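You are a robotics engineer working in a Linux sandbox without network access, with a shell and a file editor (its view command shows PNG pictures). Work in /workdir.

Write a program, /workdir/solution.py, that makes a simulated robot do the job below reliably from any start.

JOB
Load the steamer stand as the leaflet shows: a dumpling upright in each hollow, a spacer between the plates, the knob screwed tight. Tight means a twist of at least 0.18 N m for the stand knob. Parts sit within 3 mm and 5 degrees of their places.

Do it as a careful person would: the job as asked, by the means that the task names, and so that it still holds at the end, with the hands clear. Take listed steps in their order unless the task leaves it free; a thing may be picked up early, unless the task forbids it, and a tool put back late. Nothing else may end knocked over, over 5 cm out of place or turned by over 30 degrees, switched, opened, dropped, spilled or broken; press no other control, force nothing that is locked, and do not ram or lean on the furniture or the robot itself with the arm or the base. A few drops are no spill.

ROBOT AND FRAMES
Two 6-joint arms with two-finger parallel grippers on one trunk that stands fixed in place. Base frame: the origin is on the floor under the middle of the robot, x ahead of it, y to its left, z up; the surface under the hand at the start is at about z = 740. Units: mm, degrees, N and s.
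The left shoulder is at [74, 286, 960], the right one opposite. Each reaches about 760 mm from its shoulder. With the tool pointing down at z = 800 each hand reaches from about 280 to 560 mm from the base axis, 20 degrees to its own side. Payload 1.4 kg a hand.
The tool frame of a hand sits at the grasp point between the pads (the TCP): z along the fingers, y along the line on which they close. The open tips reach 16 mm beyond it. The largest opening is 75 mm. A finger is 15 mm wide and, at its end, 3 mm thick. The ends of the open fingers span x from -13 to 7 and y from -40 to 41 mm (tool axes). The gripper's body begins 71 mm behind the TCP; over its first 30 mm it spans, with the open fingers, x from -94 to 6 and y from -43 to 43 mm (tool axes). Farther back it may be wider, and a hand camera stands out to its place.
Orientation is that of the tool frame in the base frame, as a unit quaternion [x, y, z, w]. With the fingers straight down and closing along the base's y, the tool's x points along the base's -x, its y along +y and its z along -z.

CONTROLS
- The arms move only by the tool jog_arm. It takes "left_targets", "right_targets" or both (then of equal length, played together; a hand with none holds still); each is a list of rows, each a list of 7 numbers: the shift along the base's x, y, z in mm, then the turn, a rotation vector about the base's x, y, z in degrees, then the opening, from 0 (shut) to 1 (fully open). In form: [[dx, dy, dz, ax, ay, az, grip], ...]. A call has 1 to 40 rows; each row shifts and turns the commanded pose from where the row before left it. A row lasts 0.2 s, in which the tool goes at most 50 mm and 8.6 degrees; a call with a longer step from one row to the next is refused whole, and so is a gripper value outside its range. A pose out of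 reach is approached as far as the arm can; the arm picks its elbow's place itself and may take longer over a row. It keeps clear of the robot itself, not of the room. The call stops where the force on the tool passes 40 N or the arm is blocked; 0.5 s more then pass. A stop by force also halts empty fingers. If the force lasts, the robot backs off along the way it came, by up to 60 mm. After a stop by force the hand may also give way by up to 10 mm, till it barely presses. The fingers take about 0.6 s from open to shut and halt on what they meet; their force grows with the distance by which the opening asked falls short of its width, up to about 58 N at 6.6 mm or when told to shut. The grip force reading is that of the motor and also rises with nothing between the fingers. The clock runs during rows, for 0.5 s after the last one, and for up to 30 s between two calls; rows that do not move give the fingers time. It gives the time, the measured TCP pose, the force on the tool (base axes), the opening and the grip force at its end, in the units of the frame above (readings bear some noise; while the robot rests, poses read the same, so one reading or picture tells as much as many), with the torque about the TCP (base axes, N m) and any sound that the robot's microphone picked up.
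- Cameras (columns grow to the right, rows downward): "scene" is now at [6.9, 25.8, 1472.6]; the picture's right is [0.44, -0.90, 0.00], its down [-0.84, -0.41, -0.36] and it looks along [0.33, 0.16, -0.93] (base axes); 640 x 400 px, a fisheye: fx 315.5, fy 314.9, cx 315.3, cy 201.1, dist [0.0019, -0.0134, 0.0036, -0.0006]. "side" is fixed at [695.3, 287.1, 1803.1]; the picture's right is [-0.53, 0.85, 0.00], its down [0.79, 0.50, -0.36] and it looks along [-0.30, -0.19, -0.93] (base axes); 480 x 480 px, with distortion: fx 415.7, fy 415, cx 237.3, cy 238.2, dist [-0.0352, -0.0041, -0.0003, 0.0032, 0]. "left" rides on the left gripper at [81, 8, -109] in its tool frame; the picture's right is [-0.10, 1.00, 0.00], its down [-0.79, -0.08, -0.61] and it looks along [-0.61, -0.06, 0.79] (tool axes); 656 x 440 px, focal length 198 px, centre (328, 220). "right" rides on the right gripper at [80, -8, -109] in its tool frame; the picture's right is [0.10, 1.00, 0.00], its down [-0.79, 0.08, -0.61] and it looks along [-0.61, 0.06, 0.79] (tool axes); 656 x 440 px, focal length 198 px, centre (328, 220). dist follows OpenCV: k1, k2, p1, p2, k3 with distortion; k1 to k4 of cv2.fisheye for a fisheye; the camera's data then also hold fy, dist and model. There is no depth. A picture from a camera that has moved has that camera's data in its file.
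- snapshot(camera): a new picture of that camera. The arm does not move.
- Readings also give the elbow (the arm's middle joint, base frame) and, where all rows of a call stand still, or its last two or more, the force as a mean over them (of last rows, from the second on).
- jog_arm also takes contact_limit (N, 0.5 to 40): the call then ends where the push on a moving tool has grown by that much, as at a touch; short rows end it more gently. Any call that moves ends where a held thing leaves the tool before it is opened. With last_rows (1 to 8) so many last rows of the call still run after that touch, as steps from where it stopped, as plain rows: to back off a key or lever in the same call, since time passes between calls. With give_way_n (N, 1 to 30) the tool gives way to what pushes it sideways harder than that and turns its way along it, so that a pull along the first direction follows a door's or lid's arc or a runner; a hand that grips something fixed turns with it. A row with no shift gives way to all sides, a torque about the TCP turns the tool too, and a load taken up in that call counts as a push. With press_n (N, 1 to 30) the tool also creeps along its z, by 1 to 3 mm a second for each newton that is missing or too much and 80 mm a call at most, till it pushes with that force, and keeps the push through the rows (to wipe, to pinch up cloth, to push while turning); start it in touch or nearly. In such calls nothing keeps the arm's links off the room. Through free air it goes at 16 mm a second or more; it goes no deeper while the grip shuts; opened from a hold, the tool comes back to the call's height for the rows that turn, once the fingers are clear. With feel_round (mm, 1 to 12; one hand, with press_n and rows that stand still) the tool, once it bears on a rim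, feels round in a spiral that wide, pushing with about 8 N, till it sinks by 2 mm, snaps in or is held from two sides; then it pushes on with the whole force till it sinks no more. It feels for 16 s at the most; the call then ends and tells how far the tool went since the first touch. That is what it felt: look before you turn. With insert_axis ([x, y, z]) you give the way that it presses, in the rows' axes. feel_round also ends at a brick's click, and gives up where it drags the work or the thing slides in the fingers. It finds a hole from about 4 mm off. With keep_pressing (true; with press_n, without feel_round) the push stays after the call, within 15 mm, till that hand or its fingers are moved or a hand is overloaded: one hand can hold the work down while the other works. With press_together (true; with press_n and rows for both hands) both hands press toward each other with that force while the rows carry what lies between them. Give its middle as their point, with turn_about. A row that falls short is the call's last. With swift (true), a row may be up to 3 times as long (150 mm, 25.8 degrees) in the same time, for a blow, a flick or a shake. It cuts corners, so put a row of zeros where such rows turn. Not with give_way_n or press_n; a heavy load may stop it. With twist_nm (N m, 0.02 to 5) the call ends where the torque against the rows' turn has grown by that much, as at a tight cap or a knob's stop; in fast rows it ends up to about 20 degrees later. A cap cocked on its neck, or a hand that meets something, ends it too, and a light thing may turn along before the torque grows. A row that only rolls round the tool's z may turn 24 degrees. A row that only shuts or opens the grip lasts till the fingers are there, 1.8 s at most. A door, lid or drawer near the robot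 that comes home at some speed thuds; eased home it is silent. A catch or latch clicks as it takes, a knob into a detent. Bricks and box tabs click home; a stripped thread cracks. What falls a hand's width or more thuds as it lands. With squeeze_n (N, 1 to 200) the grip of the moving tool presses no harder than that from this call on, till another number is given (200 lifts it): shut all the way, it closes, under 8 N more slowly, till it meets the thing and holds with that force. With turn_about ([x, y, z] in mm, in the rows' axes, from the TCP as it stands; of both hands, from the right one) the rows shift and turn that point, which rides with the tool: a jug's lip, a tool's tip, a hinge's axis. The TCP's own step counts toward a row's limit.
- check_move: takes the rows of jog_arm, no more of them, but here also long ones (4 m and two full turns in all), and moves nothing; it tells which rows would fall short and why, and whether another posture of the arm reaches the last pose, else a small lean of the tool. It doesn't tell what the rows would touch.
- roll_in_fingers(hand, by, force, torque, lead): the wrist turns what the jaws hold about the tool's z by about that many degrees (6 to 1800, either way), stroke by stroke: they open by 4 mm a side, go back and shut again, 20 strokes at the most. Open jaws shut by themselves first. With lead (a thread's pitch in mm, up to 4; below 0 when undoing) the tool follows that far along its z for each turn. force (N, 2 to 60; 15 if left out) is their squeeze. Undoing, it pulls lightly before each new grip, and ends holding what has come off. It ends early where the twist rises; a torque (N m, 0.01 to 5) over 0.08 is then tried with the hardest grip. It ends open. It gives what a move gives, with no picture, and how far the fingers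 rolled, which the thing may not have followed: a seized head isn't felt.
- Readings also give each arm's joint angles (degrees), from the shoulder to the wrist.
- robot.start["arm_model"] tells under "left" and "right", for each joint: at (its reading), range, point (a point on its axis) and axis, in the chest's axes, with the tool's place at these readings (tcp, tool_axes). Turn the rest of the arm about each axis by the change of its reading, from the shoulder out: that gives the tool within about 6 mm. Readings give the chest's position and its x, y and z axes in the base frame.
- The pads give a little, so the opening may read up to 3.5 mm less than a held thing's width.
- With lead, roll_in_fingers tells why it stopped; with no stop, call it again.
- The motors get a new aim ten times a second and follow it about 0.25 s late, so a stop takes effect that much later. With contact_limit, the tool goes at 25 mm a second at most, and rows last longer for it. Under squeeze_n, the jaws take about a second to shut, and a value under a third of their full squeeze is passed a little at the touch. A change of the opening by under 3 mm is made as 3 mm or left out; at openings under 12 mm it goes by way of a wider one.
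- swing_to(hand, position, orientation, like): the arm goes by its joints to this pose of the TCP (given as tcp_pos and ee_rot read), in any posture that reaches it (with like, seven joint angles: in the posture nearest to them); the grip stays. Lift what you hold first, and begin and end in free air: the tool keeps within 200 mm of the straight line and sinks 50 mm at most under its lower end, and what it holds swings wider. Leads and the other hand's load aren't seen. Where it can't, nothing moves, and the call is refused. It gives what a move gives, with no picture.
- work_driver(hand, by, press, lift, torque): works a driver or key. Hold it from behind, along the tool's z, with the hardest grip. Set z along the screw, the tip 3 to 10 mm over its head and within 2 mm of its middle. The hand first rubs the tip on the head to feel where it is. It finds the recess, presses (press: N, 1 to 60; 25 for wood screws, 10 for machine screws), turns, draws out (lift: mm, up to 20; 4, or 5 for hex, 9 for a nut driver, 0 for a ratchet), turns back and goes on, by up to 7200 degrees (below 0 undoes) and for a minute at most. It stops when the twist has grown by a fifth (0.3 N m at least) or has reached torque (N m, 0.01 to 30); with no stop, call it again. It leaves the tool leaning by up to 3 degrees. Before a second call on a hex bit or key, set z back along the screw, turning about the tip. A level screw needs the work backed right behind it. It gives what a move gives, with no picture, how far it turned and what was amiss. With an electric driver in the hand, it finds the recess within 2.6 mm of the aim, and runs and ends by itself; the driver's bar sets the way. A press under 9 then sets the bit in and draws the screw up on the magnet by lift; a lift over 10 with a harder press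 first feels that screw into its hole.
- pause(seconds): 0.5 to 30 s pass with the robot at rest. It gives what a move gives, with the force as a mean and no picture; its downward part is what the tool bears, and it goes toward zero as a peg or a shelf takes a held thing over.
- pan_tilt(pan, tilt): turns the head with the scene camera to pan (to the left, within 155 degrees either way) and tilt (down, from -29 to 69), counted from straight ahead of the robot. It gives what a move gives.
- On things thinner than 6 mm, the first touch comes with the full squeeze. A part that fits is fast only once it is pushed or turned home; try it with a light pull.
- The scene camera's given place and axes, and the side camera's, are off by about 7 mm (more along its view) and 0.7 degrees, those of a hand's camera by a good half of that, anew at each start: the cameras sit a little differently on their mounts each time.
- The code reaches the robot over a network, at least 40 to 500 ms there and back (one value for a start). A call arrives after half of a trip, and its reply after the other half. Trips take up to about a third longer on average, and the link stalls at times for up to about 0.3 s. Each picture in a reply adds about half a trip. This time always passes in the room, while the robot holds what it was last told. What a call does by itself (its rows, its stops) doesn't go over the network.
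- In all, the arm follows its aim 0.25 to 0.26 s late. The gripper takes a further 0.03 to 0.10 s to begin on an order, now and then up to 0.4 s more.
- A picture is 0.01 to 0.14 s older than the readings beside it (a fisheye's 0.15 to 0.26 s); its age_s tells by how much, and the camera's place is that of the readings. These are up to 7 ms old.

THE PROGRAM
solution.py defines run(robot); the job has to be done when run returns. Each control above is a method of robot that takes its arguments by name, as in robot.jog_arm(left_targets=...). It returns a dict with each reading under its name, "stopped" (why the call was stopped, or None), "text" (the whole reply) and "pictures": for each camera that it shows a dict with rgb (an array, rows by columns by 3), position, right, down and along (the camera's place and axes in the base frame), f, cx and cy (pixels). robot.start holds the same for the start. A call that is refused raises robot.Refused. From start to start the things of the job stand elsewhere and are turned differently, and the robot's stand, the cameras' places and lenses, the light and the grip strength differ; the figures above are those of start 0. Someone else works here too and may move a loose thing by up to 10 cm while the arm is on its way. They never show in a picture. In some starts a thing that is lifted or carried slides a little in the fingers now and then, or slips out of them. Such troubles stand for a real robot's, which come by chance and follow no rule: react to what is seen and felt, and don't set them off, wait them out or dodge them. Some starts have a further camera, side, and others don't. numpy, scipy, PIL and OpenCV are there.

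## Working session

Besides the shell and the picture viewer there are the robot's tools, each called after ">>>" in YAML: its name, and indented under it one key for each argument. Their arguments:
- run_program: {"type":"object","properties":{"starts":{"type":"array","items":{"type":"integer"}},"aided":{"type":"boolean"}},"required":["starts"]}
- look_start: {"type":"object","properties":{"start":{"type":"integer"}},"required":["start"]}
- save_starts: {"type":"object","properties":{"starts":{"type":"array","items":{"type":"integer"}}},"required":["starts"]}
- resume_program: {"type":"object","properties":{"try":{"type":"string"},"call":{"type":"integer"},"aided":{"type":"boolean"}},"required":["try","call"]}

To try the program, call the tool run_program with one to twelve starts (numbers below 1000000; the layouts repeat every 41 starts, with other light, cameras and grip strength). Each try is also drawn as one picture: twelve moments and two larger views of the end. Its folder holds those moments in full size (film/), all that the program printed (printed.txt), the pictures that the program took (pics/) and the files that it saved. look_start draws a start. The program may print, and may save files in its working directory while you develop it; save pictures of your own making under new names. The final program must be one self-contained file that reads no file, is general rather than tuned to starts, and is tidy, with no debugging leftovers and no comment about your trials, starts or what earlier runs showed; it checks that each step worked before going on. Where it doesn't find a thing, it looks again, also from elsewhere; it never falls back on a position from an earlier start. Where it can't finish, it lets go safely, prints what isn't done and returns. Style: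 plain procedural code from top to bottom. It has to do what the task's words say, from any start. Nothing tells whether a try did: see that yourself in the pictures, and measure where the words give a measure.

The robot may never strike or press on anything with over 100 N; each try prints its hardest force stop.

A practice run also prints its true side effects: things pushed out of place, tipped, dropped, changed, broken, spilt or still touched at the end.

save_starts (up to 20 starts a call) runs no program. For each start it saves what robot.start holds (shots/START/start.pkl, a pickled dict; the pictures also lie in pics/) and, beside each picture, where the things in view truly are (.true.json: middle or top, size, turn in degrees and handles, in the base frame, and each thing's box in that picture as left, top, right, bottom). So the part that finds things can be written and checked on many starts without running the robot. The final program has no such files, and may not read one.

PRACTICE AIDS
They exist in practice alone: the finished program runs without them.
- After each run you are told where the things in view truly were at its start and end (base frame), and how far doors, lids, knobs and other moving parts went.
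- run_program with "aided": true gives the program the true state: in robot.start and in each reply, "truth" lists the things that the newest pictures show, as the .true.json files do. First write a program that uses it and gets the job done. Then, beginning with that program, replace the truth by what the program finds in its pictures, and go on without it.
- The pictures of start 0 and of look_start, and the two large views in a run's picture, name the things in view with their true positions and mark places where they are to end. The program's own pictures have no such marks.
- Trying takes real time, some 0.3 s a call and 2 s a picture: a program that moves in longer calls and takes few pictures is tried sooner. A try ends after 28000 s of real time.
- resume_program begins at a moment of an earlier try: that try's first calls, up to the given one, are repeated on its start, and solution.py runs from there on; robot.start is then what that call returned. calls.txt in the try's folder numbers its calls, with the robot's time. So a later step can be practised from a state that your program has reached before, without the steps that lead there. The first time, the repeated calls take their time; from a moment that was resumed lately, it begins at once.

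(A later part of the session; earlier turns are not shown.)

```bash
cd /workdir; cat src/p6_skills.py
```

```text
# ---------------------------------------------------------------- what is where

def in_tool(thing, tool):
    return new_thing(thing.kind, (thing.place - tool[0]) @ tool[1], tool[1].T @ thing.axes)


def in_room(load, tool):
    return new_thing(load.kind, tool[0] + tool[1] @ load.place, tool[1] @ load.axes)


def yaw_of(thing):
    return bearing(thing.axes[:, 0])


def stack(kind=None):
    """The parts that are in their places, from the bottom up."""
    return sorted((thing for thing in W.things if thing.done and kind in (None, thing.kind)), key=lambda thing: thing.place[2])


def loose(kind):
    return [thing for thing in obstacles() if thing.kind == kind and not thing.done]


def lies_on(plate, kind, place):
    return plate.kind == "plate" and kind in SMALL and length((plate.place - place)[:2]) < RADIUS["plate"]


def astray():
    """Loose parts that lie on a plate."""
    return [thing for thing in obstacles() if not thing.done and any(lies_on(other, thing.kind, thing.place) for other in obstacles())]


def fallen(thing):
    """Whether a loose part has to be stood up first; on a plate, it may lean more than can be seen."""
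    return lean_of(thing) > 20 or thing in astray()


def seat():
    """Where the next part comes to rest on the rod."""
    return W.stand.place + UP * sum(HEIGHT[thing.kind] for thing in stack() if thing.kind in ("stand", "plate", "spacer"))


def rod_top():
    return W.stand.place + HEIGHT["rod"] * UP


def hollows():
    return on_thing(stack("plate")[-1], HOLLOWS)


def empty_hollows():
    return [n for n, base in enumerate(hollows()) if all(length(thing.place - base) > 10 for thing in stack("dumpling"))]


def sits_right(dumpling, within=3.3):
    return lean_of(dumpling) < 20 and length(hollows() - dumpling.place).min() < within


def held_things(view):
    arm = W.arms.get(view.camera)
    return [in_room(arm.load, view.tool)] if arm and arm.load else []


def in_the_way(view, kind, place, but=None):
    """What may hide a part at a place or blur its outline; of a plate that it lies on, only the hub."""
    level = support_height(kind, place)
    others = [other for other in with_rod(obstacles(but)) if other.place[2] + HEIGHT[other.kind] > level]
    return [new_thing("spacer", other.place + 4 * UP) if lies_on(other, kind, place) else other for other in others] + held_things(view)


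def lose(thing):
    """Forget a part that is not where it was thought to be; it will be searched for."""
    W.things.remove(thing)
    W.lost_at = thing.place
    return thing


def spot(view, thing):
    """Refine where a loose thing is and which way up. Says whether the picture shows that."""
    others = in_the_way(view, thing.kind, waist_of(thing), thing)
    on_steel = thing.kind == "dumpling" and any(lies_on(other, thing.kind, thing.place) for other in obstacles())
    found, seen, fits = fit_outline(view, thing, SLIDING, others)
    good = seen > 0.3 and fits > 0.6 and not on_steel
    found, score = found if good else thing, 0
    if thing.kind == "plate" and good:
        found, score = fit_holes(view, found, SLIDING_AND_SPINNING, others)
        found, good = new_thing("plate", at_height(found.place, thing.place[2]), about(2, yaw_of(found))), score >= 8
    elif thing.kind == "dumpling" and thing.sure and lean_of(thing) > 20:
        found, score, _ = dumpling_from([sight_dumpling(view, waist_of(thing), 10)], waist_of(thing), thing.axes[:, 2])
        good = score > LIKELY - 0.07
    elif thing.kind == "dumpling":
        standing = found if lean_of(found) < 20 else resting("dumpling", waist_of(found))
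        pleated, score = fit_pleats(view, standing, square(6 if good else 9), others)
        found, good = (pleated, True) if score > PLEATED else (found, good and thing.sure and length(found.place - thing.place) < 5)
    elif thing.kind in FALLEN and not (good and thing.sure):
        found = identify(view, thing.kind, waist_of(found), others)
        good = found is not None
    note("spot", thing.kind, good, good and (found.place, found.place - thing.place, round(lean_of(found))), "%.2f %.2f %.2f" % (seen, fits, score), "doubt %.2f" % view.doubt, vs_truth(found or thing))
    if good:
        thing.place, thing.axes, thing.sure = found.place, found.axes, True
    return good


def study_dumpling(view, dumpling):
    """Find out from several sides how a dumpling lies. Says whether it is there."""
    waist, sightings, dumpling.sure = waist_of(resting("dumpling", waist_of(dumpling))) + 4 * UP, [], False
    for view in chain([view], islice(views_of(waist), 3)):
        if sightings and spot(view, dumpling):
            return True
        sightings.append(sight_dumpling(view, waist, 15))
        found, score, lead = dumpling_from(sightings, waist)
        note("study", found.place, "%d %d %.2f %.2f" % (lean_of(found), bearing(found.axes[:, 2]), score, lead), vs_truth(found))
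        if len(sightings) > 1 and (lead > 0.12 or score < LIKELY - 0.1):
            break
    if score > LIKELY:
        found = found if lean_of(found) > 35 else resting("dumpling", waist_of(found))
        dumpling.place, dumpling.axes, dumpling.sure = found.place, found.axes, True
    return dumpling.sure


def spot_or_lose(view, thing):
    """Spot a part, from other sides if something is there that this picture does not show well. Says whether it did."""
    if spot(view, thing):
        return True
    pixels = project(view, waist_of(thing) + square(4, 2)[None])
    if thing.kind in SMALL and sample((view.grades["table"] + view.grades["leaf"]).astype(np.float32), pixels, 0).mean() < 0.6:
        if study_dumpling(view, thing) if thing.kind == "dumpling" else any(spot(other, thing) for other in views_of(waist_of(thing))):
            return False
    W.mirages.append(lose(thing))
    raise Trouble(f"the {thing.kind} is not where it was")


def spot_stand(view):
    """Refine where the stand is, by its top plate once it has one. Says whether that worked."""
    before, top = W.stand.place, (stack("plate") or [W.stand])[-1]
    above = [thing for thing in stack() if thing.place[2] >= top.place[2]]
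    if top is W.stand:
        found, seen, fits = fit_outline(view, top, SLIDING, obstacles(top) + held_things(view))
        good = seen > 0.45 and fits > 0.55
        found = found if length(found.place - before) > 2.5 else top
        note("stand", found.place - before, "%.2f %.2f" % (seen, fits), "doubt %.2f" % view.doubt, vs_truth(found))
    else:
        others = above[1:] + [new_thing("rod", before)] + held_things(view)
        found, holes = fit_holes(view, top, SLIDING_AND_SPINNING, others)
        good = holes >= 7
        if not good:
            found, holes = fit_holes(view, top, SLIDING_AND_SPINNING, others, 22)
            good = holes >= 10
        note("stack", found.place - top.place, "%.1f" % (yaw_of(found) - yaw_of(top)), holes, "doubt %.2f" % view.doubt, vs_truth(found))
    if good and (view.doubt < 1.2 or length(found.place - top.place) > 6):
        spin = about(2, yaw_of(found) - yaw_of(top))
        for thing in above:
            thing.place, thing.axes = before + spin @ (thing.place - before), spin @ thing.axes
        for thing in stack():
            thing.place = thing.place + (found.place - before) * [1, 1, 0]
    return good


def still_holds(arm):
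    if arm.load.kind == "dumpling":
        return 22 < arm.width < 38 and arm.pinch > 0.7
    return -4.5 < arm.width - HOLDS[arm.load.kind].width < 3


def fit_held_plate(view, plate):
    """Fit the holes of a plate that may have slid, tipped or turned in the fingers."""
    changes = [np.r_[-down * UP, tip * view.tool[1][:, 1]] for down in (0, 4, 8) for tip in (0, 4, -4)]
    guesses = [moved(plate, change, view.tool[0]) for change in changes]
    return max((fit_holes(view, guess, 5 * np.eye(6), yaws=np.arange(-18, 19.0)) for guess in guesses), key=lambda fit: fit[1])


def check_load(arm, view, standing=False):
    """Measure how the part sits in the fingers: where it stands as they shut, or later how far it has slid down."""
    load, held = arm.load, in_room(arm.load, view.tool)
    if not still_holds(arm):
        raise Trouble(f"the {load.kind} has left the fingers")
    across = view.tool[1][:, 1]
    along = np.cross(across, UP) if standing else UP
    if load.kind == "plate":
        found, holes = fit_held_plate(view, held)
        good = holes >= 8
        note("holes", holes)
    elif load.kind == "dumpling":
        reach = np.arange(-5, 5.1, 0.5) if standing else np.arange(-15, 5, 0.5)
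        shifts = np.array([far * along + aside * across for far in reach for aside in np.arange(-1.5, 2, 0.5)])
        found, score = fit_pleats(view, held, shifts, squash=np.eye(3) - (1 - arm.width / 36.4) * np.outer(across, across))
        good = score > PLEATED
        note("pleats %.2f" % score)
    else:
        found, seen, fits = fit_outline(view, held, np.c_[[30 * along, 5 * across], np.zeros((2, 3))])
        good = seen > 0.15 and fits > 0.5
        note("outline %.2f %.2f" % (seen, fits))
    note("in hand", load.kind, good, (found.place - held.place) @ np.array([along, across]).T, turn_of(found.axes @ held.axes.T), arm.width, arm.pinch, vs_truth(held))
    if load.kind == "plate" and not good:
        raise Trouble("the plate has shifted in the fingers")
    shown = unit(held.place - view.place)[2] < -0.35 if standing else abs(found.place - held.place)[2] > 2
    if good and (shown or load.kind == "plate"):
        found = in_tool(found, view.tool)
        load.place, load.axes = found.place, found.axes


# ---------------------------------------------------------------- taking and putting

def hover_over(arm, thing, load, heading):
    """Go over a part and look at it. Says whether it stands as the plan took it to."""
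    make_room_for(arm)
    jaws(arm, HOLDS[thing.kind].width + HOLDS[thing.kind].slack)
    place, axes = pose_for(load, thing.place, heading)
    travel(arm, place + HOVER * UP, axes)
    before = new_thing(thing.kind, thing.place, thing.axes)
    if not spot_or_lose(look(arm), thing):
        return False
    spin = wrap(yaw_of(thing) - yaw_of(before), 90) if thing.kind == "plate" else 0
    return length(thing.place - before.place) < 10 and thing.axes[:, 2] @ before.axes[:, 2] > 0.95 and abs(spin) < 4


def grip(arm, thing, load):
    """Shut the jaws on a part, which they centre between them."""
    jaws(arm, 0, HOLDS[thing.kind].squeeze)
    view = look(arm)
    arm.load = in_tool(thing, view.tool)
    note("grip", arm.load.place - load.place, arm.width, arm.pinch)
    arm.load.place[1], arm.load.tilt, arm.load.thing = load.place[1], load.tilt, thing
    check_load(arm, view, standing=True)


def take(arm, thing, load, heading):
    place, axes = off_the_deck(*pose_for(load, thing.place, heading))
    come_down(arm, place, axes, (2.5, 2.2), load.place)
    grip(arm, thing, load)
    arm.bears = WEIGHT[thing.kind]
    glide(arm, place + HOVER * UP, axes, 0.3)
    check_load(arm, look(arm))


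def let_go(arm, base):
    thing, hold, held = arm.load.thing, HOLDS[arm.load.kind], in_room(arm.load, tool_pose(arm))
    thing.place, thing.axes = base, about(2, yaw_of(held))
    if arm.load.tilt is not None:
        lean = FALLEN.get(thing.kind, [lean_of(held)])[0]
        lying = 55 < lean_of(held) < (125 if thing.kind == "spacer" else 181)
        axes = about(2, bearing(held.axes[:, 2])) @ about(1, lean) if lying else np.eye(3)
        thing.place, thing.axes, thing.sure = resting(thing.kind, waist_of(held), axes).place, axes, False
    arm.load, arm.bears = None, 0.0
    jaws(arm, hold.width + hold.slack / 2)
    return thing


def lift_clear(arm, least=HOVER):
    """Lift the hand by the least height and on till it and its load are clear; straight up, if the arm reaches."""
    place, axes = tool_pose(arm)
    inward = -toward(bearing(place - arm.foot))
    places = np.array([place + up * UP + back * inward for back in (0, 25) for up in np.arange(least, 200, 10)])
    spare, gaps = clearance(arm, places, np.tile(axes, (len(places), 1, 1)), max(arm.opening, arm.width), obstacles(), arm.load)
    merits = np.where(spare > 0.5, np.minimum(gaps, 14) - length((places - place)[:, :2]), -99)
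    glide(arm, places[np.argmax(merits.round(3))], axes, 0.3)


def put_down(arm, base, heading):
    """Put the part on the table or the leaf."""
    place, axes = pose_for(arm.load, base, heading)
    travel(arm, place + HOVER * UP, axes)
    check_load(arm, look(arm))
    if arm.load.kind == "dumpling":
        come_down(arm, *pose_for(arm.load, base + 2 * UP, heading), (4, 1.8), arm.load.place)
    else:
        glide(arm, *pose_for(arm.load, base + 8 * UP, heading))
        touch_down(arm, *pose_for(arm.load, base, heading))
    thing = let_go(arm, base)
    lift_clear(arm)
    spot_or_lose(look(arm), thing)


def look_at_stand(arm, place, axes):
    """Find the stand from beside a pose over it, where the load does not hide it."""
    target = on_thing(stack("plate")[-1], STEAM_HOLES) if stack("plate") else on_thing(W.stand, CLOUDS["stand"][:72:3])
    offsets = [[way, out, 0, 0, tilt] for way in range(-32, 33, 8) for out in (0, -70, 50) for tilt in (0, 15)]
    places, attitudes = node_poses(arm, as_node(arm, place, axes) + offsets)
    spare, gaps = clearance(arm, places, attitudes, arm.width, obstacles(), arm.load)
    options = []
    for n in np.flatnonzero((spare > 3) & (gaps > 12)):
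        view = Record(**{**vars(arm.view), "tool": (places[n], attitudes[n]), "width": arm.width})
        view.place, view.axes = lens_pose(arm, arm.errors, *view.tool)
        share = sample(in_sight(view, held_things(view)), project(view, target)[None], 0).mean()
        detour = length(places[n] - place) + length(places[n] - tool_pose(arm)[0])
        options.append((0.5 * detour + 3 * offsets[n][4] - 700 * min(share, 0.85), n))
    for _, n in sorted(options)[:10:3]:
        with suppress(NoWay):
            travel(arm, places[n], attitudes[n])
            view = look(arm)
            if arm.load:
                check_load(arm, view)
            if spot_stand(view):
                return
    W.stand_lost, W.lost_at = True, W.stand.place
    raise Trouble("the stand is not where it was")


def onto_rod(arm, heading):
    """Lower the held part over the rod's end; where it lands on that instead, try a little to each side."""
    def pose(up, aside=0):
        return pose_for(arm.load, rod_top() + aside + up * UP, heading)

    look_at_stand(arm, *pose(22))
    travel(arm, *pose(22))
    check_load(arm, look(arm))
    for aside in np.vstack([np.zeros(3), 2.2 * toward(heading + np.array([0, 180, 90, 270]))]):
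        come_down(arm, *pose(4, aside), (1.1, 3), arm.load.place)
        glide(arm, *pose(-11, aside), 0.1, False)
        view = look(arm)
        check_load(arm, view)
        depth = rod_top()[2] - in_room(arm.load, view.tool).place[2]
        note("entered %.1f" % depth, aside, miss_of(arm, *pose(-11, aside)), arm.force)
        if depth > 3.5:
            arm.load.place = arm.load.place - aside @ view.tool[1]
            return
    raise Trouble(f"the {arm.load.kind} keeps missing the rod")


def thread_on(arm, heading, yaw=None):
    """Lower a spacer, or a plate with its hollows turned to yaw, down the rod."""
    onto_rod(arm, heading)
    base = seat()
    if yaw is not None:
        heading += wrap(yaw - yaw_of(in_room(arm.load, pose_for(arm.load, base, heading))), 90)
    glide(arm, *pose_for(arm.load, base + 6 * UP, heading), 0.25, False)
    touch_down(arm, *pose_for(arm.load, base, heading))
    let_go(arm, base).done = True
    leave_rod(arm)


def leave_rod(arm):
    lift_clear(arm, max(HOVER, rod_top()[2] + 20 - tool_pose(arm)[0][2]))
    if not spot_stand(look(arm)):
        look_at_stand(arm, *tool_pose(arm))


def nest(arm, number, heading):
    """Set a dumpling into a hollow of the top plate."""
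    def pose(up):
        return off_the_deck(*pose_for(arm.load, hollows()[number] + up * UP, heading))

    travel(arm, *pose(HOVER))
    view = look(arm)
    check_load(arm, view)
    if not spot_stand(view):
        look_at_stand(arm, *pose(HOVER + 40))
        travel(arm, *pose(HOVER))
    come_down(arm, *pose(2.0), (1.4, 1.8), arm.load.place)
    dumpling = let_go(arm, hollows()[number])
    lift_clear(arm)
    view = look(arm)
    spot_stand(view)
    dumpling.place, dumpling.sure = hollows()[number], False
    spot_or_lose(view, dumpling)
    note("NESTED", dumpling.place - hollows()[number], vs_truth(dumpling))
    dumpling.done = sits_right(dumpling)
    if not dumpling.done:
        raise Trouble("the dumpling does not sit right in its hollow")


# ---------------------------------------------------------------- screwing

PITCH, THREAD_LENGTH, TIGHT = 1.25, 7.0, 0.38  # the twist read for tight leaves room for the joints' friction


def stroke_range(arm, load):
    """The first and last heading of the longest clockwise stroke that the arm can give the knob."""
    headings = bearing(W.stand.place - arm.foot) + np.arange(120, -121, -5.0)
    solids = [thing for thing in obstacles() if thing.kind != "knob"]
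    spare = spare_angle(arm, motor_angles(arm, *pose_for(load, seat(), headings)))
    good = (spare > 5) & np.isfinite(heading_costs(arm, load, seat(), 30, HOLDS["knob"].slack, solids, headings))
    runs = [run[good[run]] for run in np.split(np.arange(len(good)), np.flatnonzero(np.diff(good)) + 1)]
    run = max(runs, key=len)
    return (headings[run[0]], headings[run[-1]]) if len(run) else (0.0, 0.0)


def stroke(arm, first, last):
    """Turn the gripped knob, in ever smaller steps as it nears its seat. Says whether it is tight.

    The hand presses down meanwhile: only its friction on the table keeps the stand from turning along.
    """
    heading, twist = first, 0.0
    base = in_room(arm.load, tool_pose(arm)).place
    while heading > last and twist < TIGHT:
        arm.bears = -2.4 if twist > 0.13 or W.turned > 1500 else -0.8
        step = min(12 if twist > 0.13 else 28 if W.turned > 1500 else 80, heading - last)
        heading, W.turned = heading - step, W.turned + step
        glide(arm, *pose_for(arm.load, at_height(W.stand.place, base[2]), heading), 1.2 if step > 30 else 0.7, False)
        twist = arm.torque[2]
        note("turn %d" % W.turned, in_room(arm.load, tool_pose(arm)).place - seat(), arm.force, arm.torque)
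    arm.bears = 0.0
    glide(arm, *pose_for(arm.load, at_height(W.stand.place, base[2]), heading + 10 * twist), 0.7, False)
    return twist >= TIGHT


def screw_tight(arm, load):
    """Screw the knob down, stroke by stroke."""
    knob, (first, last) = stack("knob")[0], stroke_range(arm, load)

    def base():
        return seat() + max(THREAD_LENGTH - PITCH * W.turned / 360, 0) * UP

    while W.turned < 3600:
        if not arm.load:
            if not spot_stand(look(arm)):
                leave_rod(arm)
                travel(arm, *pose_for(load, base() + 30 * UP, first))
            glide(arm, *pose_for(load, base() + 2 * UP, first))
            knob.place = base()
            grip(arm, knob, load)
        tight = stroke(arm, first + wrap(bearing(tool_pose(arm)[1][:, 1]) - 90 - first), last)
        let_go(arm, base())
        jaws(arm, HOLDS["knob"].width + HOLDS["knob"].slack)
        if tight:
            break
        headings = np.linspace(last, first - 8, 60)
        follow(arm, through(arm, *pose_for(load, base() + 2 * UP, headings)), 1.4)
    lift_clear(arm, 20)
    view = look(arm)
    spot_stand(view)
    found, seen, fits = fit_outline(view, new_thing("knob", seat()), SINKING)
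    note("KNOB", found.place - seat(), "%.2f %.2f" % (seen, fits), W.turned, vs_truth(found))
    if not tight:
        raise Trouble("the knob turns without getting tight")
    if fits > 0.5 and found.place[2] > seat()[2] + 3.5:
        raise Trouble("the knob jams above the top plate")
    W.tight = True
```

```bash
cd /workdir; cat src/p7_job.py
```

```text
# ---------------------------------------------------------------- planning a transfer

def ways_to_put(kind, base, rise):
    """Every arm and hold that can lower such a part onto base, with the cost of each heading."""
    ways, solids = [], [thing for thing in obstacles() if thing not in astray()]
    for arm in W.arms.values():
        for rank, tilt in enumerate(HOLDS[kind].tilts):
            load = ideal_load(kind, tilt)
            costs = heading_costs(arm, load, base, rise, HOLDS[kind].slack / 2, solids) + HOLDS[kind].reluctance * rank
            if np.isfinite(costs.min()):
                ways.append(Record(arm=arm, load=load, costs=costs))
    return ways


def ways_to_screw():
    """Every arm and hold that gives the knob long strokes; it is put on where a stroke begins."""
    ways = []
    for arm in W.arms.values():
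        for rank, tilt in enumerate(HOLDS["knob"].tilts[:4]):
            load = ideal_load("knob", tilt)
            first, last = stroke_range(arm, load)
            if first - last > 80:
                costs = np.where(abs(wrap(HEADINGS - first + 10)) <= 5, 1200 / (first - last) + 0.2 * rank, np.inf)
                ways.append(Record(arm=arm, load=load, costs=costs))
    return ways


def best_transfer(thing, ways, yaw=None):
    """The cheapest way that can also pick the thing up, with the heading for that; or None."""
    best = None
    for way in sorted(ways, key=lambda way: way.costs.min()):
        if best and way.costs.min() + 3.8 > best.cost:
            break
        spin = 0 if yaw is None else wrap(yaw - yaw_of(thing), 90)
        picks = heading_costs(way.arm, way.load, thing.place, HOVER, HOLDS[thing.kind].slack, obstacles(thing), HEADINGS - spin)
        total = picks[:, None] + way.costs + abs(wrap(HEADINGS[:, None] - HEADINGS)) / 400
        if yaw is not None:
            total[(HEADINGS[:, None] - HEADINGS) % 90 != 0] = np.inf
        if np.isfinite(total.min()) and (best is None or total.min() < best.cost):
            best = Record(**vars(way), cost=total.min(), thing=thing, pick=HEADINGS[np.argmin(total.min(1))] - spin)
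    return best


def best_heading(arm, base, rise, yaw=None):
    """The handiest heading for lowering the part that is held onto base."""
    headings = HEADINGS
    if yaw is not None:
        headings = yaw - yaw_of(in_room(arm.load, pose_for(arm.load, base, 0.0))) + np.arange(0, 360, 90)
    now = bearing(tool_pose(arm)[1][:, 1]) - 90
    costs = heading_costs(arm, arm.load, base, rise, HOLDS[arm.load.kind].slack / 2, obstacles(), headings)
    if not np.isfinite(costs.min()):
        raise Trouble(f"the {arm.load.kind} cannot be put in its place as it is held")
    return headings[np.argmin(costs + abs(wrap(headings - now)) / 400)]


def reach_costs(arm, load, bases):
    """How awkward it is for the joints alone to take a part from each of these places."""
    headings = bearing(bases - arm.foot)[:, None] + np.arange(-90, 91, 30)
    places, axes = pose_for(load, bases[:, None], headings)
    spare = np.minimum(*(spare_angle(arm, motor_angles(arm, places + up * UP, axes)) for up in (0, HOVER))).max(1)
    return np.where(spare > 3, 60 / np.clip(spare, 3, 25), np.inf)


def free_places(thing):
    """Where a part could be put, and what speaks against each place; dumplings belong on the leaf."""
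    step = 2 if thing.kind == "stand" else 4
    places = PLAN[::step, ::step].reshape(-1, 3)
    on_leaf = plan_value(W.room_on_leaf, places) * (thing.kind == "dumpling")
    room = np.maximum(plan_value(W.room_on_table, places), on_leaf) - RADIUS[thing.kind]
    for other in obstacles(thing):
        radii = sum(RADIUS["plate" if kind == "stand" else kind] for kind in (thing.kind, other.kind))
        room = np.minimum(room, length((places - other.place)[:, :2]) - radii)
    costs = 2.5 * ramp(room, 40, 12) + 12 * (on_leaf <= 0) * (thing.kind == "dumpling")
    return (places + 4 * UP * (on_leaf > 0)[:, None])[room > 10], costs[room > 10]


def bases_at(places, load):
    """Where a load's base is as it touches down at these places."""
    return places if load.tilt is None else places - UP * (CLOUDS[load.kind] @ (attitude(0, load.tilt) @ load.axes)[2]).min()


def best_put(arm, load, thing, places, costs, then=None):
    """The cheapest of the most promising places, as cost, base and heading. A hold that has to work there next is given as load and turn."""
    best, bases, costs = (np.inf, None, None), bases_at(places, load), costs.copy()
    for _ in range(24):
        n = np.argmin(costs)
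        if not costs[n] + 3.8 < best[0]:
            break
        puts = sum(heading_costs(arm, hold, bases[n], HOVER, HOLDS[thing.kind].slack, obstacles(thing), HEADINGS + turned)
                   for hold, turned in [(load, 0)] + ([then] if then else []))
        best = min(best, (costs[n] + puts.min(), bases[n], HEADINGS[np.argmin(puts)]), key=lambda option: option[0])
        costs[length(places - places[n]) < (20 if np.isfinite(puts.min()) else 35)] = np.inf
    return best


def shift_thing(thing, places, wishes):
    """Move a loose part to one of these places; wishes gives the cost of each."""
    options = []
    for arm in W.arms.values():
        for rank, tilt in enumerate(HOLDS[thing.kind].tilts):
            load = ideal_load(thing.kind, tilt)
            picks = heading_costs(arm, load, thing.place, HOVER, HOLDS[thing.kind].slack, obstacles(thing))
            if np.isfinite(picks.min()):
                costs = wishes + reach_costs(arm, load, places) + picks.min() + 0.3 * HOLDS[thing.kind].reluctance * rank
                options.append((costs, arm, load, HEADINGS[np.argmin(picks)]))
    best = None
    for costs, arm, load, pick in sorted(options, key=lambda option: option[0].min()):
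        if best is None or costs.min() + 3.8 < best[0]:
            cost, place, put = best_put(arm, load, thing, places, costs)
            if np.isfinite(cost) and (best is None or cost < best[0]):
                best = cost, arm, load, pick, place, put
    if best is None:
        raise Trouble(f"neither arm can move the {thing.kind}")
    _, arm, load, pick, place, put = best
    note("SHIFT", thing.kind, thing.place, "->", place, arm.name, "tilt %.0f" % tilt_of(load), pick, put, "cost %.1f" % best[0])
    if hover_over(arm, thing, load, pick):
        take(arm, thing, load, pick)
        put_down(arm, place, put)


def set_aside(arm):
    """Put what the hand holds down on a free place nearby."""
    places, cramped = free_places(arm.load.thing)
    costs = cramped + reach_costs(arm, arm.load, bases_at(places, arm.load)) + length(places - tool_pose(arm)[0]) / 150
    cost, base, heading = best_put(arm, arm.load, arm.load.thing, places, costs)
    if not np.isfinite(cost):
        raise Trouble(f"there is no place to put the {arm.load.kind} down")
    arm.load.thing.sure = False
    put_down(arm, base, heading)


def ways_to_pitch(thing):
    """For each arm and each tilt that it may end with, the best hold on a fallen part; the cheapest first.

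    Jaws that come askew turn a hard part till it lies square between them; a spacer also end to end.
    """
    askew = wrap(HEADINGS, 90 if thing.kind == "spacer" else 180) * (20 < lean_of(thing) < 160)
    picks, ways = bearing(thing.axes[:, 2]) + HEADINGS, {}
    tilts = PITCHES + {"dumpling": (), "spacer": (54, 57), "knob": (55, 59)}[thing.kind]
    for arm, first, depth in product(W.arms.values(), tilts, (7, 3.5)):
        centred = fallen_load(thing, 0, first, depth)
        centred.place = waist_of(centred)
        costs = heading_costs(arm, centred, waist_of(thing), HOVER, HOLDS[thing.kind].slack, obstacles(thing), picks)
        for n in np.flatnonzero(np.isfinite(costs) & (abs(askew) <= 30)):
            spin = askew[n] * (thing.kind != "dumpling")
            load = fallen_load(thing, picks[n] - spin, first, depth)
            for last in PITCHES if first in PITCHES else (50,):
                left = lean_of(in_room(load, (0, attitude(0, last))))
                left = min(left, 180 - left) if thing.kind == "spacer" else left
                cost = costs[n] + abs(askew[n]) / 15 + 7 / depth + max(left, 10) / 6 + 8 * (left > SMALL[thing.kind]) + abs(last - first) / 60
                if (arm.name, last) not in ways or cost < ways[arm.name, last].cost:
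                    ways[arm.name, last] = Record(arm=arm, load=load, pick=picks[n], spin=spin, last=last, left=left, cost=cost)
    return sorted(ways.values(), key=lambda way: way.cost)


def set_upright(thing):
    """Pitch a fallen part up till it can right itself; or lay it down so that the hand can do that next."""
    places, cramped = free_places(thing)
    for way in ways_to_pitch(thing):
        pitched = Record(**{**vars(way.load), "tilt": way.last})
        laid = in_room(pitched, (0, attitude(0, way.last)))
        further = bearing(laid.axes[:, 2]) + 180
        then = (fallen_load(laid, further, max(PITCHES)), further) if way.left > SMALL[thing.kind] else None
        costs = cramped / 2 + reach_costs(way.arm, pitched, bases_at(places, pitched)) + length(places - thing.place) / 150
        cost, base, heading = best_put(way.arm, pitched, thing, places, costs, then)
        if np.isfinite(cost):
            note("UPRIGHT", thing.kind, thing.place, "%d %d" % (lean_of(thing), bearing(thing.axes[:, 2])), "->", base, way.arm.name, "pick %d" % way.pick, way.spin, way.load.tilt, way.last, "left %d" % way.left, heading, "cost %.1f %.1f" % (way.cost, cost))
            if hover_over(way.arm, thing, way.load, way.pick):
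                squared = moved(thing, np.r_[np.zeros(5), way.spin], waist_of(thing))
                thing.place, thing.axes = squared.place, squared.axes
                take(way.arm, thing, way.load, way.pick)
                way.arm.load.tilt = way.last
                put_down(way.arm, bases_at(at_height(base, support_height(thing.kind, base)), way.arm.load), heading)
            return
    raise Trouble(f"neither arm can set the fallen {thing.kind} upright")


def bring_nearer(thing, ways):
    """Stand a part where one of these ways can pick it up."""
    places, cramped = free_places(thing)
    wishes = np.min([np.minimum(reach_costs(way.arm, way.load, places), length(places - way.arm.foot) / 10) + way.costs.min() for way in ways], 0)
    away = length(places - thing.place)
    shift_thing(thing, places, wishes + cramped + away / 300 + 99 * (away < 30))


def fetch(kind, ways, yaw=None):
    """Pick up the handiest part of a kind, after bringing one within reach if need be. Returns the arm."""
    for arm in W.arms.values():
        if arm.load and arm.load.kind == kind and arm.load.tilt is None:
            return arm
        if arm.load:
            set_aside(arm)
    if not ways:
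        raise Trouble(f"neither arm can put the {kind} in its place")
    for _ in range(10):
        things = sorted(loose(kind), key=lambda thing: (not fallen(thing), length(thing.place - W.stand.place)))
        if not things:
            raise Trouble(f"no {kind} has been found")
        if fallen(things[0]):
            set_upright(things[0])
            continue
        plans = [plan for plan in (best_transfer(thing, ways, yaw) for thing in things[:4]) if plan]
        plan = min(plans, key=lambda plan: plan.cost + things.index(plan.thing) / 2, default=None)
        if plan is None or plan.cost > min(way.costs.min() for way in ways) + 16:
            bring_nearer(things[0], ways)
            continue
        note("FETCH", kind, plan.thing.place, plan.arm.name, "tilt %.0f" % tilt_of(plan.load), "pick %.0f" % plan.pick, "cost %.1f" % plan.cost)
        if hover_over(plan.arm, plan.thing, plan.load, plan.pick):
            take(plan.arm, plan.thing, plan.load, plan.pick)
            return plan.arm
    raise Trouble(f"no {kind} could be brought within reach")


# ---------------------------------------------------------------- the steps of the job

def stand_cost(places):
    near, far = np.sort([length((places - arm.foot)[..., :2]) for arm in W.arms.values()], 0)
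    return np.maximum(near - 365, 0) / 5 + np.maximum(310 - near, 0) / 5 + np.maximum(far - 400, 0) / 40


def place_stand():
    """Move the stand to where the arms can work from above its rod."""
    if "stand" in missing():
        raise Trouble("the stand has not been found")
    empty_hands()
    places, cramped = free_places(W.stand)
    wishes = stand_cost(places) + cramped + length(places - W.stand.place) / 100
    if stand_cost(W.stand.place) > wishes.min() + 2 + W.stand_moves:
        W.stand_moves += 1
        shift_thing(W.stand, places, wishes)
    else:
        W.stand.done = True


def add_plate():
    near = min(W.arms.values(), key=lambda arm: length(W.stand.place - arm.foot))
    yaw = yaw_of(stack("plate")[0]) if stack("plate") else bearing(W.stand.place - near.foot)
    rise = (rod_top() - seat())[2] + 22
    arm = fetch("plate", ways_to_put("plate", seat(), rise), yaw)
    thread_on(arm, best_heading(arm, seat(), rise, yaw), yaw)


def twist_of_top_plate():
    return wrap(yaw_of(stack("plate")[0]) - yaw_of(stack("plate")[-1]), 90)


def turn_plate():
    """Turn the empty top plate on the rod till its hollows lie over those of the first."""
    plate, twist = stack("plate")[-1], twist_of_top_plate()
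    rise, load, solids = rod_top()[2] - plate.place[2] + 22, ideal_load("plate", HOLDS["plate"].tilts[0]), obstacles(plate)
    costs = {name: sum(heading_costs(arm, load, plate.place, rise, HOLDS["plate"].slack, solids, HEADINGS + turned) for turned in (0, twist))
             for name, arm in W.arms.items()}
    arm = W.arms[min(costs, key=lambda name: costs[name].min())]
    if not np.isfinite(costs[arm.name].min()):
        raise Trouble("neither arm can turn the top plate")
    heading = HEADINGS[np.argmin(costs[arm.name])]
    make_room_for(arm)
    jaws(arm, HOLDS["plate"].width + HOLDS["plate"].slack)
    travel(arm, *pose_for(load, plate.place + rise * UP, heading))
    spot_stand(look(arm))
    glide(arm, *pose_for(load, plate.place + 14 * UP, heading))
    come_down(arm, *pose_for(load, plate.place, heading), (2.5, 2.2), load.place)
    grip(arm, plate, load)
    glide(arm, *pose_for(load, plate.place + UP, heading + twist), 0.3, False)
    let_go(arm, plate.place)
    leave_rod(arm)


def add_spacer():
    rise = (rod_top() - seat())[2] + 22
    arm = fetch("spacer", ways_to_put("spacer", seat(), rise))
    thread_on(arm, best_heading(arm, seat(), rise))


def add_dumpling():
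    number = empty_hollows()[0]
    arm = fetch("dumpling", ways_to_put("dumpling", hollows()[number], HOVER))
    nest(arm, number, best_heading(arm, hollows()[number], HOVER))


def add_knob():
    arm = fetch("knob", ways_to_screw())
    onto_rod(arm, stroke_range(arm, arm.load)[0])
    knob = arm.load.thing
    knob.place, knob.done, W.turned = seat() + THREAD_LENGTH * UP, True, 0.0
    screw_tight(arm, ideal_load("knob", tilt_of(arm.load)))


def tighten_knob():
    """Take up the screwing again with the knob already on the rod."""
    way = min(ways_to_screw(), key=lambda way: way.costs.min(), default=None)
    if way is None:
        raise Trouble("neither arm can turn the knob")
    make_room_for(way.arm)
    jaws(way.arm, HOLDS["knob"].width + HOLDS["knob"].slack)
    place, axes = pose_for(way.load, stack("knob")[0].place, stroke_range(way.arm, way.load)[0])
    travel(way.arm, place + 30 * UP, axes)
    screw_tight(way.arm, way.load)


def next_kind():
    """The kind of part that the leaflet asks for next; None once all are on."""
    plates, spacers = len(stack("plate")), len(stack("spacer"))
    if not stack("stand"):
        return "stand"
    if plates and empty_hollows():
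        return "dumpling"
    if plates < COUNT["plate"]:
        return "plate" if plates == spacers else "spacer"
    return None if stack("knob") else "knob"


def next_step():
    """What is to be done next; None when all is done."""
    if stack("plate") and len(empty_hollows()) == 4 and abs(twist_of_top_plate()) > 3.5:
        return turn_plate
    steps = {"stand": place_stand, "plate": add_plate, "dumpling": add_dumpling, "spacer": add_spacer, "knob": add_knob}
    return steps[next_kind()] if next_kind() else None if W.tight else tighten_knob


# ---------------------------------------------------------------- searching and recovering

def missing():
    return [kind for kind in COUNT if sum(thing.kind == kind for thing in W.things) < COUNT[kind]]


def review(thing):
    """Look closely at a small part that has been dropped, moved or perhaps hit."""
    view = next(views_of(waist_of(thing)), None)
    if view is None:
        W.mirages.append(lose(thing))
        raise Trouble(f"neither hand gets near the {thing.kind}")
    if thing.done:
        spot_stand(view)
    spot_or_lose(view, thing)
    thing.done = thing.done and sits_right(thing, 4.5)


def welcome(found):
    """Take in a part that a search has turned up, unless it cannot be there or a closer look shows that it is not."""
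    level = support_height(found.kind, found.place)
    others = [other for other in obstacles() if other.place[2] + HEIGHT[other.kind] > level and not lies_on(other, found.kind, found.place)]
    apart = all(length((waist_of(found) - waist_of(other))[:2]) > 0.8 * (RADIUS[found.kind] + RADIUS[other.kind]) for other in others)
    mirages = sum(other.kind == found.kind and length(other.place - found.place) < 12 for other in W.mirages)
    leaflet = found.kind == "dumpling" and plan_value(W.to_leaflet, found.place) < 3
    if found.kind in missing() and apart and mirages < 3 and not leaflet and plan_value(W.on_table, found.place):
        found.sure = not W.surveyed
        W.things.append(found)
        W.stand = found if found.kind == "stand" else W.stand
        note("found", found.kind, found.place, lean_of(found), vs_truth(found))
        if found.kind in SMALL and not found.sure:
            lost_at = W.lost_at
            with suppress(Trouble):
                review(found)
            W.lost_at = lost_at


def search_rod(view, kind):
    """Take in a part that has slipped from the fingers and down the rod."""
    guess = new_thing(kind, seat() + THREAD_LENGTH * UP * (kind == "knob"))
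    if kind == "plate":
        found, holes = fit_holes(view, guess, SLIDING_AND_SPINNING, [new_thing("rod", W.stand.place)])
        guess.axes, guess.done = about(2, yaw_of(found)), holes >= 9
    else:
        found, seen, fits = fit_outline(view, guess, SINKING)
        guess.done = seen > 0.4 and fits > 0.6 and length(found.place - guess.place) < 5
    note("on the rod?", kind, guess.done, found.place - guess.place, vs_truth(guess))
    if guess.done:
        guess.sure = True
        W.things.append(guess)


def search_plate(view, plate):
    """Take in the small parts that lie on a plate."""
    for kind in set(missing()) & set(SMALL):
        spot_stand(view) if plate.done else spot(view, plate)
        others = in_the_way(view, kind, plate.place)
        if kind == "dumpling":
            candidates = [scan_for_dumpling(view, plate, [other for other in others if other.kind == kind])]
        else:
            candidates = [identify(view, kind, found.place, others) for found in find_shapes(view, kind, plate.place, 70, others, plate.place[2] + 7)[:2]]
        for found in candidates:
            if found and lies_on(plate, kind, found.place):
                welcome(found)


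def search_view(view):
    """Take in the missing parts that a picture shows."""
    def close_to(place):
        offset = place - view.place
        return view.camera in HANDS and length(offset) < 330 and unit(offset) @ view.axes[:, 2] > 0.65

    if stack("stand") and not W.stand_lost and close_to(seat()):
        if next_kind() in ("plate", "spacer", "knob") and next_kind() in missing() and length((W.lost_at - seat())[:2]) < 30:
            search_rod(view, next_kind())
    for plate in stack("plate")[-1:] * (not W.stand_lost) + loose("plate"):
        if close_to(plate.place):
            search_plate(view, plate)
    for kind in missing():
        for found in find_shapes(view, kind, (450, 100), 600, obstacles() + held_things(view) if W.surveyed else ()):
            welcome(found)
    if W.stand_lost:
        top = (stack("plate") or [W.stand])[-1]
        others = [thing for thing in obstacles() if not thing.done] + held_things(view)
        for found in find_shapes(view, top.kind, top.place, 130, others, top.place[2])[:1]:
            shift = found.place - top.place
            for thing in stack():
                thing.place = thing.place + shift
            W.stand_lost, W.stand.done = False, top is not W.stand
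            note("found the stand", shift, view.camera)


def search_views():
    """Pictures for a search: with the hands as they are, with the head, of each plate, then from all round."""
    for arm in W.arms.values():
        if not parked(arm):
            yield look(arm)
    plates = sorted(stack("plate")[-1:] + loose("plate"), key=lambda plate: length((plate.place - W.lost_at)[:2]))
    if stack("stand") and not W.stand_lost and length((W.lost_at - seat())[:2]) < 110:
        yield from islice(views_of(seat()), 2)
    make_room_for(None)
    yield head_view(10, 55)
    for plate in plates if set(missing()) & set(SMALL) else ():
        yield from islice(views_of(plate.place + DECK * UP), 3)
    for pan in (-15, 35):
        make_room_for(None)
        yield head_view(pan, 62)
    stations = [(arm, *survey_pose(arm, *station)) for arm in W.arms.values() for station in SURVEY]
    for arm, place, axes in sorted(stations, key=lambda station: (length(station[0].foot - W.lost_at), length(station[1] - W.lost_at))):
        make_room_for(arm)
        with suppress(NoWay):
            travel(arm, place + 25 * UP, axes)
            yield look(arm)


def search():
    views = search_views()
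    while (missing() or W.stand_lost) and (view := next(views, None)):
        search_view(view)
    if W.stand_lost:
        raise Trouble("the search has not found the stand")
    for thing in obstacles():
        if thing.kind in SMALL and not thing.sure:
            review(thing)


def clear_hands():
    """After a step has failed: let go of what is in its place or has left the fingers, and lift the hands clear."""
    for arm in W.arms.values():
        if arm.load and arm.load.thing.done:
            let_go(arm, arm.load.thing.place)
        elif arm.load and not still_holds(arm):
            arm.load.thing.place = in_room(arm.load, tool_pose(arm)).place
            lose(arm.load.thing)
            arm.load, arm.bears = None, 0.0
            for thing in obstacles():
                exposed = not thing.done or (thing.kind == "dumpling" and thing.place[2] > stack("plate")[-1].place[2])
                thing.sure = thing.sure and not (exposed and length((thing.place - W.lost_at)[:2]) < 50)
        if arm.shut and not arm.load:
            jaws(arm, min(max(arm.width + 14, 36), JAW_SPAN))
        if not parked(arm):
            lift_clear(arm, 0)


def empty_hands():
    for arm in W.arms.values():
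        if arm.load:
            set_aside(arm)


def work():
    """Take the steps in their order; after one that fails, find out how things lie and go on from there."""
    failures = in_a_row = 0
    while in_a_row or next_step():
        checkpoint()
        try:
            if in_a_row:
                clear_hands()
                search()
                if in_a_row % 2 == 0:
                    empty_hands()
            if next_step():
                next_step()()
            in_a_row = 0
        except Trouble as trouble:
            failures, in_a_row = failures + 1, in_a_row + 1
            if in_a_row > 8 or failures > 50:
                raise
            print(f"Trying again: {trouble}.")


def wake(robot):
    vars(W).clear()
    vars(W).update(robot=robot, random=np.random.default_rng(0), arms={name: new_arm(name, robot.start) for name in HANDS},
                   lean=np.zeros(3), fit=np.zeros(79), sightings={name: [] for name in HANDS},
                   map_places=np.zeros((0, 2)), map_looks=np.zeros((0, 128), np.float32), things=[], mirages=[], surveyed=False,
                   stand=None, stand_moves=0, stand_lost=False, lost_at=np.array([450, 100, TABLE]), turned=0.0, tight=False)


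def survey():
    """Map the table and find the parts."""
    view = head_view()
    map_fixtures(view)
    search_view(view)
    W.surveyed = True
    search()


def run(robot):
    wake(robot)
    try:
        calibrate()
        survey()
        work()
        print("The steamer stand is loaded and its knob is tight.")
    except Trouble as trouble:
        left = [f"{COUNT[kind] - len(stack(kind))} x {kind}" for kind in list(COUNT)[1:] if len(stack(kind)) < COUNT[kind]]
        print(f"Giving up: {trouble}. Not done: {', '.join(left + ['tightening the knob'])}.")
    if W.surveyed:
        for wind_down in (clear_hands, empty_hands, lambda: make_room_for(None)):
            with suppress(Trouble):
                wind_down()
```

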